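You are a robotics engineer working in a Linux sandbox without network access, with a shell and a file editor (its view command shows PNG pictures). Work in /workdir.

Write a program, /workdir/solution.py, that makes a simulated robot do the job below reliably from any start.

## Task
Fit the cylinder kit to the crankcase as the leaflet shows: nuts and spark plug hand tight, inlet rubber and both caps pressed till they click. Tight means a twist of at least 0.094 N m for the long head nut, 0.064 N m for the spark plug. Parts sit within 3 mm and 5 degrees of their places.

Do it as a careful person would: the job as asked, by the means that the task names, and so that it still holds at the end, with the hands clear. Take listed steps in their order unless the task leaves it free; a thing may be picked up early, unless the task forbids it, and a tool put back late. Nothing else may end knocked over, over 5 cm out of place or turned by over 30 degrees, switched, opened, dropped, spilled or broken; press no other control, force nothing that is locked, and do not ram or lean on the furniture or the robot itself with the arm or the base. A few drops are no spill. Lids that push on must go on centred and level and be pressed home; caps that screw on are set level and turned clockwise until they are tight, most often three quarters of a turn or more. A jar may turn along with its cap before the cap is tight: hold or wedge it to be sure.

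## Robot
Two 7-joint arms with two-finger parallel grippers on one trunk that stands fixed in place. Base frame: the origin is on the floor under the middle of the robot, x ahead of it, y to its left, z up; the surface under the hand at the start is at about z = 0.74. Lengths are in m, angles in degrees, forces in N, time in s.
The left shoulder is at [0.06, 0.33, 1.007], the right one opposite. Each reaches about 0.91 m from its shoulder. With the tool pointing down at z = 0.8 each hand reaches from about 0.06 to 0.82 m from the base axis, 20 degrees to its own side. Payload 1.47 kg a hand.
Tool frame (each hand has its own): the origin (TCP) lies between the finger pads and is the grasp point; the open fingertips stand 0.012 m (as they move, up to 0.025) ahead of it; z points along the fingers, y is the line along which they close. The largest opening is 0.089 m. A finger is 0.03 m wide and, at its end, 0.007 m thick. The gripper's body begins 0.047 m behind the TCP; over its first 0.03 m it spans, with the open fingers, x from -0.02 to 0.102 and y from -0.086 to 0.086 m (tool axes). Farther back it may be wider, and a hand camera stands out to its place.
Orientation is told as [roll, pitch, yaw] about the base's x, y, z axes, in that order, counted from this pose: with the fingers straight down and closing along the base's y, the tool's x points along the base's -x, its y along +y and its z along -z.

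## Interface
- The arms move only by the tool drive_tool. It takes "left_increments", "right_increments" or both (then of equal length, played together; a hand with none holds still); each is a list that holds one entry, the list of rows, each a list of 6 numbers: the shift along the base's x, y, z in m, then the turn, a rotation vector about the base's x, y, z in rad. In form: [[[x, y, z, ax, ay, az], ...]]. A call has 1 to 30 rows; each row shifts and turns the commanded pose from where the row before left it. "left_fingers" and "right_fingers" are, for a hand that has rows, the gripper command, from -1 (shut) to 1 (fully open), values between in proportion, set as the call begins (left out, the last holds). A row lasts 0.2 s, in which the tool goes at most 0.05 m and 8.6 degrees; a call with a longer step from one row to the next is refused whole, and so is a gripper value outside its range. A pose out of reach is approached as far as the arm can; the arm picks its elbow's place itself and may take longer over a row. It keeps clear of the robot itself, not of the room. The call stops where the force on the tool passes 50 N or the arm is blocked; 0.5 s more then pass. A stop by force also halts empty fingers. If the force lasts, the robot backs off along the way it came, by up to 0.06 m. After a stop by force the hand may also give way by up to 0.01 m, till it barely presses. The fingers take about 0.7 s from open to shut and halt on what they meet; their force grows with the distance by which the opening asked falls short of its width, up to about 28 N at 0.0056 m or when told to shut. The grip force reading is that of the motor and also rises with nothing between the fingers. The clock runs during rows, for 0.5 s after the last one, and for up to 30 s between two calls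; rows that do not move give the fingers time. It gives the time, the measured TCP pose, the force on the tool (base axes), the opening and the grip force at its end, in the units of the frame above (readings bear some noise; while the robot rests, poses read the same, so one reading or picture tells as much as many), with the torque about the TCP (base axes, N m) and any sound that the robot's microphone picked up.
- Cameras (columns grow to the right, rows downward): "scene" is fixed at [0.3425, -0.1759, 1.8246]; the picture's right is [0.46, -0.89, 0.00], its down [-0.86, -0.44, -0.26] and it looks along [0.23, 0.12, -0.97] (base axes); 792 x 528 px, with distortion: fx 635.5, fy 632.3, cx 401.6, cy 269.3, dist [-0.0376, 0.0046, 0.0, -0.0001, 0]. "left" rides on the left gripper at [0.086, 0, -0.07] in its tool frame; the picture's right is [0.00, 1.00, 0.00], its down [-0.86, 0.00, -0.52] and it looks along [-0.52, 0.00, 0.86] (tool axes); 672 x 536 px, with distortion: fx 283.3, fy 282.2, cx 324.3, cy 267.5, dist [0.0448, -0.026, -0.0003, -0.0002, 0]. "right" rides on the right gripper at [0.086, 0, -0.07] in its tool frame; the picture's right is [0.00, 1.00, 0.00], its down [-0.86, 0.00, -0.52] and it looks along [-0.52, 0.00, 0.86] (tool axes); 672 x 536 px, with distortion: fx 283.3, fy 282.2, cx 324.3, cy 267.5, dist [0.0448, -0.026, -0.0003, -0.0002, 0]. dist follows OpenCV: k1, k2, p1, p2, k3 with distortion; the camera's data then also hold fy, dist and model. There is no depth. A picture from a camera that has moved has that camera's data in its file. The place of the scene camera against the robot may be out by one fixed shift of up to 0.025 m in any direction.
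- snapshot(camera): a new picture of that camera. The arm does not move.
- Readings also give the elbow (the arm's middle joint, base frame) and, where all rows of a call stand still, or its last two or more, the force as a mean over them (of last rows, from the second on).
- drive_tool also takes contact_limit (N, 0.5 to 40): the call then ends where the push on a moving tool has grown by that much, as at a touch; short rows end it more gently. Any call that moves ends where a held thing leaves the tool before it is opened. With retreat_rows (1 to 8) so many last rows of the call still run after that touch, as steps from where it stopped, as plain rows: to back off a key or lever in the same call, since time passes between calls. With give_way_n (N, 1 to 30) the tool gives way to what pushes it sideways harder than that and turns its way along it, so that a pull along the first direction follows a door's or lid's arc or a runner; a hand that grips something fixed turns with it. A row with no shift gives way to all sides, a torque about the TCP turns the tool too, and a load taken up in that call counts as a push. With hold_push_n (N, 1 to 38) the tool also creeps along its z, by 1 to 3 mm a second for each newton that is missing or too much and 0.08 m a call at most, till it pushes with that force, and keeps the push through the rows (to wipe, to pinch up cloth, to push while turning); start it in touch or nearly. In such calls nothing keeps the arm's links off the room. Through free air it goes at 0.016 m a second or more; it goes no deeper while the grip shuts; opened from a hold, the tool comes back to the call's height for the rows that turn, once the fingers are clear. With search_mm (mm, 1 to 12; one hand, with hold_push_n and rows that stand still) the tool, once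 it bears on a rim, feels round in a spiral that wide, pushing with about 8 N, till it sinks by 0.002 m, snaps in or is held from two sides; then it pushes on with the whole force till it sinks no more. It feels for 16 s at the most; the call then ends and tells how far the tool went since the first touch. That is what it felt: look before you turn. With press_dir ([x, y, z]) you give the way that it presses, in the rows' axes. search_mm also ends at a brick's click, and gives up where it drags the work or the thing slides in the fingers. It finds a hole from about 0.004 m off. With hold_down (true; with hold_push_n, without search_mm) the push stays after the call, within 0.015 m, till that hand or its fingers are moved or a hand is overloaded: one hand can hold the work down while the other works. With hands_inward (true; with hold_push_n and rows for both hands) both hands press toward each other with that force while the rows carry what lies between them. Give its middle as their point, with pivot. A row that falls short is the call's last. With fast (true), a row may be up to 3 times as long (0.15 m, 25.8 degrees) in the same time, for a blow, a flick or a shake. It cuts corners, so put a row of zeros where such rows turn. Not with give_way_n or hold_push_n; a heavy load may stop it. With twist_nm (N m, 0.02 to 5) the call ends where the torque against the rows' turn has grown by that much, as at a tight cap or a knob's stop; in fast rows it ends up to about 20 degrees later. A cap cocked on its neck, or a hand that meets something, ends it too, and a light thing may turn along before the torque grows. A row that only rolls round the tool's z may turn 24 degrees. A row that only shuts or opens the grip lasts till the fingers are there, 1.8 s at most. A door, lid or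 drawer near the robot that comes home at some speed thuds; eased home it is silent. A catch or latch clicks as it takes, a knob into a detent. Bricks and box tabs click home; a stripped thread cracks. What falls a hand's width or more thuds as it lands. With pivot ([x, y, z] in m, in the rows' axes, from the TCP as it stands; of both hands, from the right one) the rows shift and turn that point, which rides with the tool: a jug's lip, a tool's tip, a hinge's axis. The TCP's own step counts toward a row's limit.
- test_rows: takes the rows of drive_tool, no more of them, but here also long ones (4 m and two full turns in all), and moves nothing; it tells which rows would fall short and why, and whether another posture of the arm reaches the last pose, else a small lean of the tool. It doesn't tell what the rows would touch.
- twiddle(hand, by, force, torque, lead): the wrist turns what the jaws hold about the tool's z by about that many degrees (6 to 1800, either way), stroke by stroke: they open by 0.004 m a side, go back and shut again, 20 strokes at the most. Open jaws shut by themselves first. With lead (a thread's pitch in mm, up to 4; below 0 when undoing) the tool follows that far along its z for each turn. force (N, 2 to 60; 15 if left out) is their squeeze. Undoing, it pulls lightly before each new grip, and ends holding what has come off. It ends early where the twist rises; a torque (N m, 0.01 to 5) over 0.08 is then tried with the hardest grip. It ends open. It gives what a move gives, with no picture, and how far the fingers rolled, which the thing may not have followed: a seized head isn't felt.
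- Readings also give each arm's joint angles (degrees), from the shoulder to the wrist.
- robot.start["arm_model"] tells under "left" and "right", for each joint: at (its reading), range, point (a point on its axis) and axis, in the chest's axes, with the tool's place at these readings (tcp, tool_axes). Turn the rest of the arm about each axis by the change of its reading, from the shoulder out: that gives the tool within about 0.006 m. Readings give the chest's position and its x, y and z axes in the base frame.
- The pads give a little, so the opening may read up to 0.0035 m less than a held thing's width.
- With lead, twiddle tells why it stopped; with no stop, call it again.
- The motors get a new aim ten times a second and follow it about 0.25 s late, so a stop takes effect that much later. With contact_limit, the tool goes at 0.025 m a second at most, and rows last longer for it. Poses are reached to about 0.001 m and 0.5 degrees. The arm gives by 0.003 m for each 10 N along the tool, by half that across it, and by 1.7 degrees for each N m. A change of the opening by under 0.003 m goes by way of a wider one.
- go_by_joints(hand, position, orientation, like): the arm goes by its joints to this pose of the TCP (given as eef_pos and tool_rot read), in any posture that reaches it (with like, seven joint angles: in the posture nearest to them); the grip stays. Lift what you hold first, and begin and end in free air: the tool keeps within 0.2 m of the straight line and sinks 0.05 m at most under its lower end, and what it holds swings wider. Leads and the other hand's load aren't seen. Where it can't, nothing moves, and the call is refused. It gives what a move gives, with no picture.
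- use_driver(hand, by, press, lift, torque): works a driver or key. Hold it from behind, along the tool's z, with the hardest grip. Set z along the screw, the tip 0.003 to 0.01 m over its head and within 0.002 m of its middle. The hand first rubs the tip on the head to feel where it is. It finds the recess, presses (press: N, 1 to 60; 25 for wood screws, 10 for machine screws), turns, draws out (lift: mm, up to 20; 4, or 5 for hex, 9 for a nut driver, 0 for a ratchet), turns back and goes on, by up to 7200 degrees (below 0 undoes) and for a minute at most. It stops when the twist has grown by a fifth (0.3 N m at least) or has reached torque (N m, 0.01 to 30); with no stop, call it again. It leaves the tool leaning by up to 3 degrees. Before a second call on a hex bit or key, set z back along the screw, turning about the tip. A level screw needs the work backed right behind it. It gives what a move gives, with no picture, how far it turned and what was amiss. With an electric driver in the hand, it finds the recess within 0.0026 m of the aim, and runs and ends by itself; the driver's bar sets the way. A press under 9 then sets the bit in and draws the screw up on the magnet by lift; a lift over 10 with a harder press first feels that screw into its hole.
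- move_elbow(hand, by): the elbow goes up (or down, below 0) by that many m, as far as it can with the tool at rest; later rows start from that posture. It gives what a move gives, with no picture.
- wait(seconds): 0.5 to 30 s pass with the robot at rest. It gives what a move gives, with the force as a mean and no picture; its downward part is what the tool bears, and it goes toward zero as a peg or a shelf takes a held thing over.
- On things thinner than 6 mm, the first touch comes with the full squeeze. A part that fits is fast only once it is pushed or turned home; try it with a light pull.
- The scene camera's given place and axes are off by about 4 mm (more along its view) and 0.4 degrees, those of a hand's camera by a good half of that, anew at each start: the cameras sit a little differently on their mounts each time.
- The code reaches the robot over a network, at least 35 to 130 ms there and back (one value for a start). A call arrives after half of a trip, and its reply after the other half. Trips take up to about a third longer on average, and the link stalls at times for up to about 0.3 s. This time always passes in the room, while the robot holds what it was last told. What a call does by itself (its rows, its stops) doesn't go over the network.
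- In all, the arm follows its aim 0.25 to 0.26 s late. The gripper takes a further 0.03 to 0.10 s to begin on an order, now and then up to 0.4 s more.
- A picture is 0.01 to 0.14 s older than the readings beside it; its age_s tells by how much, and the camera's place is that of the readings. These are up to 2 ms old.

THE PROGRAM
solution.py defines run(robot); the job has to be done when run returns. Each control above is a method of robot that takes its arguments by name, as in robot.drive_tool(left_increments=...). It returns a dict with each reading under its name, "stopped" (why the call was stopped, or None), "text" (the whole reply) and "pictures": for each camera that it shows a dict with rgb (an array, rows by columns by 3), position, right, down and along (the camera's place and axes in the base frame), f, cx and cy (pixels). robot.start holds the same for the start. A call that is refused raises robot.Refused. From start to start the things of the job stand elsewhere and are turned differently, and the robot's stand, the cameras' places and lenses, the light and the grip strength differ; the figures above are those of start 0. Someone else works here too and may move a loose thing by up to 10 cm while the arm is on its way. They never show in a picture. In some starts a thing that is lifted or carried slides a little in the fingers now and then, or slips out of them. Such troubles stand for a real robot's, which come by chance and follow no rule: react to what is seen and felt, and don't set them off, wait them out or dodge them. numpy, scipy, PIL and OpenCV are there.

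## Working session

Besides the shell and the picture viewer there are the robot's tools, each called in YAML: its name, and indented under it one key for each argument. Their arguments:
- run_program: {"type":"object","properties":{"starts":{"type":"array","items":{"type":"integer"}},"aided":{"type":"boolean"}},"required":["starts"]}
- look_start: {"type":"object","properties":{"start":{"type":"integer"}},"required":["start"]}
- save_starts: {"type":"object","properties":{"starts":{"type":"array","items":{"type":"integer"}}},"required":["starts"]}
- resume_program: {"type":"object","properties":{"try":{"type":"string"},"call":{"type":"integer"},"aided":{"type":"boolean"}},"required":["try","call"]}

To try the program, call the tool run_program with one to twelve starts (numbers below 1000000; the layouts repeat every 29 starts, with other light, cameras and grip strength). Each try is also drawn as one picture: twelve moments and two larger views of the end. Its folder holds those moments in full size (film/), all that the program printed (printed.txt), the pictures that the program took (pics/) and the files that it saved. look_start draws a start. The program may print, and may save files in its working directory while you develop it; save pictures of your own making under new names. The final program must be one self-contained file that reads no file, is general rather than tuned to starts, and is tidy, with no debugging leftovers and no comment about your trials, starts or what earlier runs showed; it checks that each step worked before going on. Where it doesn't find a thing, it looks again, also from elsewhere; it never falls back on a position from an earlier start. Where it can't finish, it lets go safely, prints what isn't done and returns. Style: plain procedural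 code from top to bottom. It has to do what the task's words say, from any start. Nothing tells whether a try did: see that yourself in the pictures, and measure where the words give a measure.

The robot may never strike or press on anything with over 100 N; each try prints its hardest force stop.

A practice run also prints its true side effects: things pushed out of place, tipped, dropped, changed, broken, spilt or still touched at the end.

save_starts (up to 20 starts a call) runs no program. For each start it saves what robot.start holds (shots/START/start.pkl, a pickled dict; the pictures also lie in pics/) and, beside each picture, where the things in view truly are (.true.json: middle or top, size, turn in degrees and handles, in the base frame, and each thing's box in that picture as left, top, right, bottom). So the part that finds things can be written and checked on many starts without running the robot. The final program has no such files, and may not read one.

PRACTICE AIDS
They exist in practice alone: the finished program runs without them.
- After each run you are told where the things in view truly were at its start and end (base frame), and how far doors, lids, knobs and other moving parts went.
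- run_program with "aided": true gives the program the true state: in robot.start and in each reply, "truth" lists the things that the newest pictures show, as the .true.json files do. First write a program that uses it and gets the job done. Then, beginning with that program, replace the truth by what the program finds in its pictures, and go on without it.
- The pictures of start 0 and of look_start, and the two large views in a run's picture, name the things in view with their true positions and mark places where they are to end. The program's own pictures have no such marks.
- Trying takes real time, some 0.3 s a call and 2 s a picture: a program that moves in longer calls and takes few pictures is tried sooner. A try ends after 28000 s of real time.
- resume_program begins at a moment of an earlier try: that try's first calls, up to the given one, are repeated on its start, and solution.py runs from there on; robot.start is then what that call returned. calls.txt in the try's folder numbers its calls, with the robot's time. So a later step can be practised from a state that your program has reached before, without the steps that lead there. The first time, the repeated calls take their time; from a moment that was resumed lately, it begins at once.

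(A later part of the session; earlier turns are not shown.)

```bash
cd /workdir; ls; wc -l src/*; cat mk.sh
```

```text
c1.py
c2.py
c3.py
cam.py
cat.py
dev.py
ed.py
f1.py
f2.py
f3.py
f4.py
f5.py
f6.py
f7.py
f8.py
f9.py
g1.py
hook.py
lg.py
lib0.py
lib1.py
m1.py
m10.py
m11.py
m12.py
m13.py
m2.pkl
m2.py
m3.pkl
m3.py
m4.py
m5.py
m6.py
m7.py
m8.py
m9.py
mk.sh
mock.py
o1.txt
o2.txt
p1.py
p2.py
p3.py
p4.py
pics
runs
sh.py
sheet.py
shots
smoke.py
solution.py
src
src_bak1
start0
t1.py
t2.py
t3.py
tab.py
truthlib.py
v
v1.py
w
x1.py
x2.py
x3.py
x4.py
x5.py
x6.py
x7.py
x8.py
xlib.py
  158 src/a_geom.py
  152 src/b_parts.py
  119 src/c_fit.py
  124 src/d_arm.py
  304 src/e_find.py
  178 src/f_room.py
  100 src/g_survey.py
  202 src/h_plan.py
  156 src/i_handle.py
  129 src/j_insert.py
   78 src/k_main.py
 1700 total
#!/bin/bash
# experiment build: src pieces + hooks + given file
cd /workdir; cat src/[a-y]_*.py hook.py "$@" > solution.py
```

```bash
cd /workdir; cat src/a_geom.py src/b_parts.py
```

```text
from collections import Counter
from contextlib import suppress
from functools import lru_cache
from itertools import product
from types import SimpleNamespace as Record

import cv2
import numpy as np
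from scipy.linalg import block_diag, eigvalsh
from scipy.spatial.transform import Rotation

MM = 0.001
X, Y, Z = np.eye(3)


# ---------------------------------------------------------------- poses

def unit(v):
    return v / np.maximum(np.linalg.norm(v, axis=-1, keepdims=True), 1e-12)


def dot(a, b):
    return (a * b).sum(-1)


def turn(axis, degrees):
    return Rotation.from_rotvec(np.radians(degrees) * unit(np.asarray(axis, float))).as_matrix()


def pose(position=(0, 0, 0), axes=np.eye(3)):
    T = np.eye(4)
    T[:3, :3], T[:3, 3] = axes, position
    return T


def inverse(T):
    return pose(-T[:3, :3].T @ T[:3, 3], T[:3, :3].T)


def carry(T, points):
    return np.asarray(points) @ T[:3, :3].T + T[:3, 3]


def shifted(T, by):
    return pose(T[:3, 3] + by, T[:3, :3])


def nudged(T, step):
    """T shifted by step[:3] and turned about its origin by the rotation vector step[3:]."""
    return pose(T[:3, 3] + step[:3], Rotation.from_rotvec(step[3:]).as_matrix() @ T[:3, :3])


def difference(T, start):
    """The step for which nudged(start, step) is T."""
    spin = Rotation.from_matrix(T[:3, :3] @ start[:3, :3].T).as_rotvec()
    return np.r_[T[:3, 3] - start[:3, 3], spin]


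def angle(a, b):
    return np.degrees(np.arccos(np.clip(dot(unit(a), unit(b)), -1, 1)))


def heading(v):
    return np.degrees(np.arctan2(v[..., 1], v[..., 0]))


def wrap(degrees, period=360):
    return (degrees + period / 2) % period - period / 2


# ---------------------------------------------------------------- shapes (sizes in mm)
# A shape is a set of convex hulls, each with its planes and corners, and points along the edges.

def circle(diameter, x=0, y=0):
    n = 16 if diameter < 12 else 24 if diameter < 30 else 40
    a = 2 * np.pi * (np.arange(n) + 0.5) / n
    return diameter / (1 + np.cos(np.pi / n)) * np.c_[np.cos(a), np.sin(a)] + [x, y]


def hexagon(across_flats):
    a = np.radians(np.arange(0, 360, 60))
    return across_flats / np.sqrt(3) * np.c_[np.cos(a), np.sin(a)]


def oblong(length, width, x=0, y=0, corner=0):
    n = 5 if corner else 1
    a = np.radians((np.arange(4)[:, None] * 90 + np.linspace(0, 90, n)).ravel())
    signs = np.repeat([[1, 1], [-1, 1], [-1, -1], [1, -1]], n, 0)
    return signs * [length / 2 - corner, width / 2 - corner] + corner * np.c_[np.cos(a), np.sin(a)] + [x, y]


def edge_points(a, b, n0, n1, sharp):
    """Points along the edges a-b, each with its direction and the normals of the faces that meet there."""
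    counts = np.ceil(np.linalg.norm(b - a, axis=1) / (2.03 * MM)).astype(int)
    i = np.repeat(np.arange(len(a)), counts)
    along = (np.arange(len(i)) - (np.cumsum(counts) - counts)[i] + 0.5) / counts[i]
    return np.c_[a[i] + along[:, None] * (b - a)[i], unit(b - a)[i], n0[i], n1[i], sharp[i]]


def solid(*levels, creases=True):
    """A body through convex outlines, given as outline, height, outline, height... from below."""
    rings = MM * np.array([np.c_[o, np.full(len(o), z)] for o, z in zip(levels[::2], levels[1::2])])
    ahead = np.roll(rings, -1, 1)
    sides = unit(np.cross(ahead[1:] - rings[:-1], rings[1:] - ahead[:-1]))
    faces = np.concatenate([0 * sides[:1] - Z, sides, 0 * sides[:1] + Z])
    a, b, n0, n1 = (np.concatenate([u.reshape(-1, 3), v.reshape(-1, 3)]) for u, v in (
        (rings, rings[:-1]), (ahead, rings[1:]), (faces[:-1], sides), (faces[1:], np.roll(sides, 1, 1))))
    layers = [(n, low, high) for n, low, high in zip(sides, rings, rings[1:]) if high[0, 2] > low[0, 2]]
    return Record(edges=edge_points(a, b, n0, n1, creases & (angle(n0, n1) > 40)),
                  hulls=[np.vstack([np.c_[n, dot(n, low)], [0, 0, -1, -low[0, 2]], [0, 0, 1, high[0, 2]]])
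                         for n, low, high in layers],
                  corners=[np.vstack([low, high]) for _, low, high in layers])


def prism(outline, low, high, creases=True):
    return solid(outline, low, outline, high, creases=creases)


def turned(*profile, creases=True):
    """A round body, given as diameter, height, diameter, height... from below."""
    outline = circle(max(profile[::2])) / max(profile[::2])
    return solid(*[v if i % 2 else v * outline for i, v in enumerate(profile)], creases=creases)


def rim(outline, height, facing=1):
    """The edge of a hole in a face that looks up (or down)."""
    a = MM * np.c_[outline, np.full(len(outline), height)]
    n = 0 * a + facing * Z
    return Record(edges=edge_points(a, np.roll(a, -1, 0), n, n, np.ones(len(a))), hulls=[], corners=[])


def placed(shape, T):
    R, p = T[:3, :3], T[:3, 3]
    edges = shape.edges.copy()
    edges[:, :12] = (edges[:, :12].reshape(-1, 4, 3) @ R.T).reshape(-1, 12)
    edges[:, :3] += p
    hulls = [np.c_[h[:, :3] @ R.T, h[:, 3] + h[:, :3] @ R.T @ p] for h in shape.hulls]
    return Record(edges=edges, hulls=hulls, corners=[carry(T, c) for c in shape.corners])


def joined(*shapes):
    return Record(edges=np.vstack([s.edges for s in shapes]), hulls=[h for s in shapes for h in s.hulls],
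                  corners=[c for s in shapes for c in s.corners])


def hidden(points, eye, hulls, skin=0.2 * MM):
    """Which points one of the convex hulls hides from the eye."""
    if not hulls or not len(points):
        return np.zeros(len(points), bool)
    planes = np.vstack(hulls).astype(np.float32)
    starts = np.cumsum([0] + [len(h) for h in hulls[:-1]])
    here = planes[:, :3] @ points.T.astype(np.float32) - planes[:, 3:] + np.float32(skin)
    there = planes[:, :3] @ np.float32(eye)[:, None] - planes[:, 3:] + np.float32(skin)
    rise = there - here
    crossing = -here / np.where(rise == 0, np.float32(1e-12), rise)
    enter = np.maximum.reduceat(np.where(rise < 0, crossing, 0), starts)
    leave = np.minimum.reduceat(np.where(rise >= 0, crossing, 1), starts)
    return (enter < leave).any(0)
# ---------------------------------------------------------------- the kit (sizes in mm)

TABLE, BOARD, DECK = 0.740, 0.749, 0.832
STUDS = [(23, 23), (-23, -23), (23, -23), (-23, 23)]      # the first two take the dowels
STUD_TOP, PORT_X, PORT_TOP = 93.6, 82, -16
SIDEWAYS = turn(X, 90)
DOWN = np.diag([-1.0, 1.0, -1.0])                         # the tool's axes with the fingers straight down


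def fingertip(width):
    """How far the fingertips stand ahead of the TCP at that opening."""
    return np.sqrt(0.055 ** 2 - (width / 2 - 0.009) ** 2) - 0.030


def plain(shape):
    """The shape as something that only hides what lies behind it."""
    return Record(edges=shape.edges[:0], hulls=shape.hulls, corners=shape.corners)


def holes(diameter, height, facing=1):
    return [rim(circle(diameter, x, y), height, facing) for x, y in STUDS]


def washer_shape(outside, inside, height):
    return joined(prism(circle(outside), 0, height), rim(circle(inside), height), rim(circle(inside), 0, -1))


CRANKCASE = joined(
    prism(oblong(189, 139, 28), -92, -80), prism(oblong(72, 70.4, corner=6.4), -17, 0),
    rim(circle(47), 0), prism(circle(37.4), 3, 44), *[prism(circle(5.1, x, y), 0, STUD_TOP, False) for x, y in STUDS],
    prism(oblong(53.7, 44.1, PORT_X), -41, PORT_TOP), rim(oblong(27, 21, PORT_X), PORT_TOP),
    plain(prism(oblong(78, 68), -80, -17)), plain(prism(oblong(76, 48, 72), -80, -26)),
    plain(placed(turned(58, 0, 58, 56), pose([0, 0, -46 * MM], SIDEWAYS))),
    plain(placed(turned(20, -62, 20, 64), pose([0, 0, -46 * MM], SIDEWAYS))))

BARREL = joined(
    prism(oblong(89.6, 83.8, corner=11.6), 15, 66), plain(prism(oblong(56, 56), 5, 16)), prism(oblong(61, 61, corner=4), 0, 7),
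    prism(circle(45.3), -15, 0), prism(circle(44.6), 66, 68.5), rim(circle(40.2), 68.5),
    *holes(9.4, 66), *holes(9.6, 0, -1),
    placed(joined(turned(30.5, 20, 30.5, 56, 33.5, 56, 33.5, 61), rim(circle(21.5), 61)), pose([0, 0, 27.5 * MM], SIDEWAYS)))

HEAD = joined(
    prism(oblong(89.4, 83.4, corner=11.6), 0, 14), prism(circle(25.8), 14, 25.6), rim(circle(15.3), 25.6), *holes(7.6, 14),
    *[prism(oblong(2.2, length, side * x), 14, 25.5) for side in (1, -1) for x, length in ((35, 71.3), (42.4, 61.3))],
    *[prism(oblong(2.2, 23.5, x, y), 14, 25.5) for x in (-11, -3.7, 3.7, 11) for y in (-28.8, 28.8)])

LEFT_BOARD = joined(
    prism(oblong(280, 220), -9, 0), prism(oblong(22, 28, 105, 62), 0, 8), prism(oblong(32, 36, 43, 62), 0, 26),
    prism(circle(38, 45, -45), 0, 10), *[prism(circle(4.4, -108, y), 0, 5) for y in (40, 78)],
    *[plain(prism(oblong(4, 28, x, 63), 0, 7.5)) for x in (-58, -12)],
    *[plain(prism(oblong(4, 52, x, -51), 0, 7.5)) for x in (-112, -58)])

RIGHT_BOARD = joined(
    prism(oblong(280, 220), -9, 0), *[prism(oblong(70, 4, 75, y), 0, 6) for y in (12, 78)],
    prism(oblong(23, 23, -5, -70), 0, 14), prism(circle(10.4, 60, -70), 0, 12),
    *[prism(circle(4.3, -62, y), 0, 7) for y in (78, 36, -6, -48)],
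    *[plain(prism(circle(6, -108, y), 0, 12)) for y in (78, 36, -6, -48)])

HOLDERS = {'base gasket': [('left board', -85, -51)], 'head gasket': [('left board', -35, 63)],
           'washer': [('right board', -108, y) for y in (78, 36, -6, -48)]}      # they lie 8 mm over the board

LEAFLET = joined(placed(prism(oblong(3, 420, 1.5), 2, 302), pose([0, 0, 3.5 * MM], turn(Y, 30))),
                 plain(prism(oblong(160, 420, 85), 0, 4)))


def hold(width, height, pitches=(0,), pad=0, aside=0, spins=(0,), cost=0):
    """Ways to hold a part across that width. The point of the fingertips' edge that is pad from its middle lies
    at that height of the part and aside of its axis, while the tool leans by a pitch, one way or the other."""
    found = []
    for spin, pitch, side in product(spins, pitches, (1, -1)):
        if side > 0 or pitch or pad or aside:
            axes = turn(Y, -side * pitch) @ DOWN
            tcp = np.array([-side * aside, 0, height]) * MM - axes @ [side * pad * MM, 0, fingertip(width * MM)]
            found.append(Record(tool=pose(axes=turn(Z, spin)) @ pose(tcp, axes), width=width * MM, cost=cost,
                                straight=not (pitch or pad or aside)))
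    return found


def kind(shape, colour, size, symmetry, rests, *holds, count=1, filled=0.7):
    """symmetry: the turn about its axis after which it looks the same. rests: how else than upright it may lie.
    filled: how much of its outline shows its colour."""
    return Record(shape=shape, colour=colour, size=size * MM, symmetry=symmetry, rests=[np.eye(3), *rests],
                  holds=sum(holds, []), count=count, filled=filled)


ROUND, LYING, ON_FLAT = 15, turn(Y, 90), turn(Y, 90) @ turn(Z, 30)
KINDS = {
    'dowel': kind(
        washer_shape(9, 6.2, 15.6), 'brass', 10, ROUND, [LYING],
        hold(9, 7, (0, 15, 30, 45), 7), count=2, filled=0.4),
    'base gasket': kind(
        joined(prism(oblong(61, 61, corner=3), 0, 1.5), rim(circle(47.2), 1.5), *holes(10.1, 1.5)), 'mint', 66, 90, [],
        hold(61, -3), hold(61, -2.5, (15, 30, 45), 6, 12), hold(61, 0.3, cost=3), filled=0.2),
    'barrel': kind(
        BARREL, 'steel', 80, 360, [LYING],
        hold(83.8, 45, spins=(0, 180)), hold(83.8, 46, (15, 30, 35, 45, 55), spins=(0, 180))),
    'head gasket': kind(
        washer_shape(55, 45.8, 1.5), 'copper', 60, ROUND, [],
        hold(55, -2), hold(55, -2, (15, 30), 9), hold(55, 0.3, cost=3), filled=0.25),
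    'head': kind(
        HEAD, 'steel', 80, 180, [],
        hold(25.8, 16, spins=[90]), hold(25.8, 18.5, (15, 30), 9, spins=[90]), hold(83.4, 7, (0, 15, 30, 45), 7, cost=1)),
    'washer': kind(
        washer_shape(14.8, 7.2, 1.6), 'steel', 15, ROUND, [],
        hold(14.8, -2.2, (30, 40), 12), hold(14.8, -1.5, cost=2), hold(14.8, 0.3, cost=4), count=4),
    'nut': kind(
        joined(prism(circle(13), 0, 9), prism(hexagon(13), 9, 26.7), rim(circle(6.5), 0, -1)), 'zinc', 15, 60, [ON_FLAT],
        hold(13, 14.5), hold(13, 14, (15, 30, 45), 7), hold(15, 14.5, spins=[30], cost=2), count=4),
    'spark plug': kind(
        joined(prism(circle(13.5), 0, 12.5), prism(hexagon(20.9), 12.5, 22.7),
               turned(18, 22.7, 16, 27.5, 12, 27.5, 12, 54.5, 8.3, 56.6, 6.3, 56.6, 6.3, 63.8)), 'steel', 24, 60, [ON_FLAT],
        hold(12, 35, spins=(0, 15, 30, 45)), hold(12, 38, (15, 35, 55), spins=(0, 30))),
    'plug cap': kind(
        turned(20.7, 0, 20.7, 29.5, 17.7, 33.3, 17.7, 43, 9.8, 49.8), 'red', 22, ROUND, [LYING],
        hold(20.7, 12), hold(20.7, 17, (15, 35, 55))),
    'reed block': kind(
        joined(prism(oblong(46, 38), 0, 7.5), rim(oblong(19.2, 13), 7.5),
               solid(oblong(25, 3.3), -24.5, oblong(26, 20), -3.5, oblong(26, 20), 0)),
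        'black', 40, 180, [turn(X, 54.7), turn(Y, 66.8)],
        hold(38, 1.5, [0], 0, 10), hold(38, 0, (15, 30, 45), 7, 5), hold(46, 1.5, spins=[90], cost=1)),
    'inlet rubber': kind(
        joined(prism(oblong(46, 37.5), 0, 3.4), turned(29.2, 3.4, 29.2, 31.9, 26.2, 33.4), rim(circle(21.2), 33.4),
               prism(circle(29.6), 11, 18.2), prism(oblong(18, 12), -6.8, 0)),
        'black', 40, 180, [turn(X, 28), turn(Y, 26), turn(X, 98), turn(Y, 106)],
        hold(29.2, 12, spins=range(0, 180, 15)), hold(29.2, 14, (15, 35, 55), 4, spins=range(0, 180, 30))),
    'inlet cap': kind(
        prism(circle(34.6), 0, 11.9), 'yellow', 34, ROUND, [],
        hold(34.6, 3), hold(34.6, 4, (15, 30), 10)),
}


def step(name, x, y, seat, entry, drop=0, guide=None, thread=None, clicks=False, push=5, play=0):
    """Where a part goes on the crankcase. entry: the height of the part at which it may first touch.
    drop: how far it may be left to slide home. guide: the part that it must be in line with, if not the crankcase.
    thread: pitch, twist and the height at which it takes. push: the force with which it is put in.
    play: how far aside it may be when it is let go, if nothing guides it yet."""
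    return Record(name=name, seat=pose(np.array([x, y, seat]) * MM), entry=(entry - seat) * MM, drop=drop * MM,
                  guide=guide, thread=thread, clicks=clicks, push=push, play=play * MM)


STEPS = [*[step('dowel', x, y, -6, STUD_TOP, 70, push=3) for x, y in STUDS[:2]],
         step('base gasket', 0, 0, 0, STUD_TOP, 45, push=3, play=0.5),
         step('barrel', 0, 0, 1.8, STUD_TOP, push=6),
         step('head gasket', 0, 0, 68, STUD_TOP, 8, 'barrel', push=3, play=0.4),
         step('head', 0, 0, 70, STUD_TOP, push=6),
         *[step('washer', x, y, 84, STUD_TOP, 16, push=2) for x, y in STUDS],
         *[step('nut', x, y, 85.4, STUD_TOP, thread=Record(pitch=1, twist=0.15, start=5.9 * MM), push=3) for x, y in STUDS],
         step('spark plug', 0, 0, 84.6, 95.6, 0, 'head', Record(pitch=1.25, twist=0.12, start=9.1 * MM), push=3),
         step('plug cap', 0, 0, 119.5, 148.4, 0, 'head', clicks=True, push=8),
         step('reed block', PORT_X, 0, PORT_TOP, PORT_TOP + 24.5, 6, push=4),
         step('inlet rubber', PORT_X, 0, -7.4, -1.5, clicks=True, push=8),
         step('inlet cap', PORT_X, 0, 16.4, 26, clicks=True, push=8)]
```

```bash
cd /workdir; cat src/c_fit.py src/d_arm.py
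```

```text
# ---------------------------------------------------------------- pictures

CAMERA_MOUNT = pose([0.086, 0, -0.07], turn(Y, -31.16) @ turn(Z, 90))
MOUNT_ERROR = {'left': np.eye(4), 'right': np.eye(4)}


def make_view(picture, hand):
    rgb = picture['rgb'].astype(np.float32)
    smooth, light = cv2.GaussianBlur(rgb, (0, 0), 0.7), cv2.GaussianBlur(rgb, (0, 0), 5) + 20
    slopes = [cv2.Scharr(smooth, cv2.CV_32F, dx, 1 - dx, scale=1 / 32) / light for dx in (1, 0)]
    axes = Rotation.from_matrix(np.array([picture[k] for k in ('right', 'down', 'along')]).T).as_matrix()
    return Record(hand=hand, rgb=rgb, slopes=slopes, given=pose(picture['position'], axes),
                  focal=np.array([picture['f'], picture['fy']]), centre=np.array([picture['cx'], picture['cy']]),
                  dist=np.array(picture['dist']))


def camera(view):
    return view.given @ MOUNT_ERROR[view.hand]


def pixels(view, points):
    """Where points, given in the camera's own axes, fall in the picture."""
    x, y = (points[..., i] / np.maximum(points[..., 2], 0.01) for i in (0, 1))
    k1, k2, p1, p2, k3 = view.dist
    r2 = np.minimum(x * x + y * y, 2.6)
    gain = 1 + r2 * (k1 + r2 * (k2 + r2 * k3))
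    return view.centre + view.focal * np.stack([x * gain + 2 * p1 * x * y + p2 * (r2 + 2 * x * x),
                                                y * gain + 2 * p2 * x * y + p1 * (r2 + 2 * y * y)], -1)


def project(view, points):
    return pixels(view, carry(inverse(camera(view)), points))


def sight_lines(view, uv):
    K = np.array([[view.focal[0], 0, view.centre[0]], [0, view.focal[1], view.centre[1]], [0, 0, 1]])
    xy = cv2.undistortPoints(np.reshape(uv, (-1, 1, 2)).astype(float), K, view.dist)[:, 0]
    return unit(np.c_[xy, np.ones(len(xy))]) @ camera(view)[:3, :3].T


def in_picture(view, uv, margin=4):
    return ((uv > margin) & (uv < np.array(view.rgb.shape[1::-1]) - 1 - margin)).all(-1)


def sample(image, uv):
    uv = uv.astype(np.float32)
    return cv2.remap(image, uv[..., 0], uv[..., 1], cv2.INTER_LINEAR, borderMode=cv2.BORDER_REPLICATE)


def visible_edges(shape, T, view, screens=(), most=700):
    """Row numbers of the shape's edge points that show in the view."""
    eye = camera(view)[:3, 3]
    own_eye = carry(inverse(T), eye)
    e = shape.edges
    sight = own_eye - e[:, :3]
    front0, front1 = dot(sight, e[:, 6:9]) > 0, dot(sight, e[:, 9:12]) > 0
    rows = np.flatnonzero((front0 != front1) | (front0 & (e[:, 12] > 0)))
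    rows = rows[np.abs(dot(unit(sight[rows]), e[rows, 3:6])) < 0.985]
    rows = rows[in_picture(view, project(view, carry(T, e[rows, :3])))]
    if len(rows) > most:
        rows = rows[np.random.default_rng(0).permutation(len(rows))[:most]]
    rows = rows[~hidden(e[rows, :3], own_eye, shape.hulls)]
    return rows[~hidden(carry(T, e[rows, :3]), eye, [*view.gripper.hulls, *screens])]


def match_edges(view, edges, T, spread):
    """For each edge point: its place before the camera, its normal in the picture,
    how many pixels along that normal the best edge lies, and how well that one fits."""
    seen = inverse(camera(view)) @ T
    points = carry(seen, edges[:, :3])
    uv = pixels(view, points)
    along = unit(pixels(view, points + 0.1 * MM * edges[:, 3:6] @ seen[:3, :3].T) - uv)
    normal = np.c_[-along[:, 1], along[:, 0]]
    reach = int(2.5 * spread + 2)
    steps = np.arange(-reach, reach + 1.0)
    gx, gy = (sample(s, uv[:, None] + steps[:, None] * normal[:, None]) for s in view.slopes)
    nx, ny = normal.T.astype(np.float32)[:, :, None, None]
    across, aside = gx * nx + gy * ny, gx * ny - gy * nx
    strength, slant = (np.sqrt(np.einsum('ijk,ijk->ij', g, g)) for g in (across, aside))
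    before, middle, after = strength[:, :-2], strength[:, 1:-1], strength[:, 2:]
    offset = steps[1:-1] + 0.5 * (before - after) / np.minimum(before + after - 2 * middle, -1e-6)
    clear = np.maximum(middle - 1.5 * slant[:, 1:-1], 0) * (middle >= before) * (middle > after)
    merit = clear ** 2 / (clear ** 2 + 0.04 ** 2) * np.exp(-0.5 * (offset / spread) ** 2)
    best = np.arange(len(edges)), merit.argmax(1)
    return points, normal, np.where(merit[best] > 0, offset[best], 0), merit[best]


def fit(shape, T, views, slack, spreads=(4, 3, 2, 1.5, 1, 1, 1), screens=(), axes=np.eye(3), calibrate=False, most=700):
    """Moves the shape from T until its edges lie on those in the views. slack is how far it may plausibly
    go along and about each of the axes (mm, degrees). Gives the pose, as score the share of
    the edges found (for the direction in which it is least), and as evidence how many more than by chance."""
    start, hand = T, views[0].hand
    slack = np.reshape([slack, (3, 3, 3, 0.4, 0.4, 0.4)][:1 + calibrate], (-1, 2, 3)) * [[MM], [np.radians(1)]]
    stiffness = block_diag(*[axes / s ** 2 @ axes.T for s in slack.reshape(-1, 3)])
    for i, spread in enumerate(spreads):
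        if i % 3 == 0:
            shown = [shape.edges[visible_edges(shape, T, v, screens, most)] for v in views]
        H, evidence, found, sought = stiffness.copy(), 0, np.zeros((2, 2)), 4 * np.eye(2)
        g = -H @ np.r_[difference(T, start), difference(MOUNT_ERROR[hand], np.eye(4)) if calibrate else []]
        for view, edges in zip(views, shown):
            if len(edges):
                points, normal, offset, merit = match_edges(view, edges, T, spread)
                pull = normal * view.focal / points[:, 2:]
                pull = np.c_[pull, -dot(pull, points[:, :2]) / points[:, 2]]
                world = pull @ camera(view)[:3, :3].T
                J = np.c_[world, np.cross(edges[:, :3] @ T[:3, :3].T, world)]
                if calibrate:
                    J = np.c_[J, -pull, -np.cross(points, pull)]
                weighted = J.T * merit / (2 + spread ** 2)
                H += weighted @ J
                g += weighted @ offset
                evidence += (merit - 0.25).sum()
                across = unit(world[:, :2])
                found, sought = found + across.T * merit @ across, sought + across.T @ across
        step = np.linalg.solve(H, g)
        T = nudged(T, step[:6])
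        if calibrate:
            MOUNT_ERROR[hand] = nudged(MOUNT_ERROR[hand], step[6:])
    return Record(T=T, score=eigvalsh(found, sought)[0], evidence=evidence)
# ---------------------------------------------------------------- the arms

ROBOT = Record(link=None, now=None, clicked=False, popped=False)
SIDE = {'left': 1, 'right': -1}
SHOULDER = {hand: np.array([0.06, side * 0.33, 1.007]) for hand, side in SIDE.items()}
UPPER_ARM, FOREARM = 0.2977, 0.3512
STILL, WIDE = [np.zeros(6)], 0.089


class Trouble(Exception):
    """A step went wrong and has to be tried anew."""


def call(control, **arguments):
    ROBOT.now = getattr(ROBOT.link, control)(**arguments)
    heard = ROBOT.now['text'].partition('heard:')[2].split('\n')[0]
    ROBOT.clicked = (ROBOT.clicked or 'snap' in heard or 'click' in heard) and 'pop' not in heard
    ROBOT.popped |= 'pop' in heard
    if 'left the tool' in (ROBOT.now['stopped'] or ''):
        raise Trouble('the part slipped from the fingers')
    return ROBOT.now


def tool(hand):
    spin = Rotation.from_euler('xyz', ROBOT.now[hand + '_tool_rot'], degrees=True)
    return pose(ROBOT.now[hand + '_eef_pos'], spin.as_matrix() @ DOWN)


def opening(hand):
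    return ROBOT.now[hand + '_width']


def force(hand):
    return np.array(ROBOT.now[hand + '_wrist_force'])


def gripper_boxes(width):
    """The hand as boxes in the tool's frame (lowest and highest corner): fingers, links, body, camera, wrist."""
    w, tip = width / 2 / MM, fingertip(width) / MM
    side = [(-15.7, w, tip - 43, 15.7, w + 6.7, tip), (-10.5, w, tip - 45, 10.5, w + 13, tip - 8),
            (-15, min(w, 0.7 * w + 2), -50, 15, w + 20, tip - 42), (-9, w + 10, tip - 70, 9, w + 32, tip - 46),
            (-9, w + 25, tip - 92, 9, min(w + 52, 87), tip - 54)]
    sides = [box for x0, y0, z0, x1, y1, z1 in side for box in ((x0, y0, z0, x1, y1, z1), (x0, -y1, z0, x1, -y0, z1))]
    body = [(-21, -53, -60, 21, 53, -47), (-28, -53, -75, 28, 53, -57), (-37, -53, -160, 37, 53, -72),
            (-56, -20, -119, -30, 20, -78), (35, -6, -125, 80, 6, -85), (73, -15, -80, 100, 15, -61),
            (80, -15, -98, 110, 15, -75), (-48, -48, -300, 48, 48, -150)]
    return MM * np.array(sides + body).reshape(-1, 2, 3)


def gripper_shape(T, width, margin=1.0 * MM):
    """What the hand hides from its own camera."""
    boxes = gripper_boxes(width)[:12] + [[-margin], [margin]]
    normals = np.vstack([T[:3, :3].T, -T[:3, :3].T])
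    return Record(hulls=[np.c_[normals, np.r_[high, -low] + normals @ T[:3, 3]] for low, high in boxes],
                  corners=list(carry(T, box_corners(boxes))))


def box_corners(boxes):
    return boxes[:, np.indices((2, 2, 2)).reshape(3, 8).T, range(3)]


def posture(hand, T):
    """The arm with its elbow up and the tool at T: joint angles, stretch, elbow and wrist."""
    x, z = T[..., :3, 0], T[..., :3, 2]
    flange = T[..., :3, 3] - 0.247 * z - SHOULDER[hand]
    fore = unit(flange * [1, 1, 0])
    for _ in range(12):
        aside = unit(fore - dot(fore, z)[..., None] * z)
        wrist = flange - 0.076 * aside
        stretch, out = np.linalg.norm(wrist, axis=-1), unit(wrist * [1, 1, 0])
        slope, d = np.arctan2(wrist[..., 2], dot(wrist, out)), np.clip(stretch, 0.06, 0.6487)
        upper = slope + np.arccos((UPPER_ARM ** 2 + d ** 2 - FOREARM ** 2) / (2 * UPPER_ARM * d))
        lower = slope - np.arccos((FOREARM ** 2 + d ** 2 - UPPER_ARM ** 2) / (2 * FOREARM * d)) - np.radians(12.75)
        fore = np.cos(lower)[..., None] * out + np.sin(lower)[..., None] * Z
    elbow = UPPER_ARM * (np.cos(upper)[..., None] * out + np.sin(upper)[..., None] * Z)
    upper = upper + np.radians(10.16)
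    hinge, knuckle, s = np.cross(Z, out), unit(np.cross(fore, z)), -SIDE[hand]
    joints = [s * np.arctan2(out[..., 1], out[..., 0]), np.pi / 2 - upper, 0 * upper, upper - lower,
              s * np.arctan2(dot(np.cross(hinge, knuckle), fore), dot(hinge, knuckle)),
              np.arccos(np.clip(dot(fore, z), -1, 1)), s * np.arctan2(dot(np.cross(aside, x), z), dot(aside, x))]
    return np.degrees(np.stack(joints, -1)), stretch, elbow + SHOULDER[hand], wrist + SHOULDER[hand]


def drive(hand, rows, width=None, **options):
    """Plays rows of steps; gives why the robot stopped, or None."""
    if width is not None:
        options[hand + '_fingers'] = float(np.clip(width / 0.0445 - 1, -1, 1))
    for i in range(0, len(rows), 30):
        options[hand + '_increments'] = [[[float(v) for v in row] for row in rows[i:i + 30]]]
        if call('drive_tool', **options)['stopped']:
            break
    return ROBOT.now['stopped']


def steps_between(start, end, pace=0.04):
    step = difference(end, start)
    n = int(max(np.linalg.norm(step[:3]) / pace, np.linalg.norm(step[3:]) / np.radians(8.2))) + 1
    return [step / n] * n


def glide(hand, T, pace=0.04, **options):
    return drive(hand, steps_between(tool(hand), T, pace) + 2 * STILL, **options)


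def set_fingers(hand, width):
    return drive(hand, 3 * STILL, width)


def jump(hand, T):
    """Goes to T joint by joint, into the posture with the elbow up."""
    spin = Rotation.from_matrix(T[:3, :3] @ DOWN).as_euler('xyz', degrees=True)
    try:
        call('go_by_joints', hand=hand, position=T[:3, 3].tolist(), orientation=spin.tolist(),
             like=posture(hand, T)[0].tolist())
    except ROBOT.link.Refused:
        return False
    return not ROBOT.now['stopped']


def photograph(hand):
    view = make_view(ROBOT.link.snapshot(camera=hand)['pictures'][hand], hand)
    view.given = tool(hand) @ CAMERA_MOUNT
    view.gripper = gripper_shape(tool(hand), opening(hand))
    return view
```

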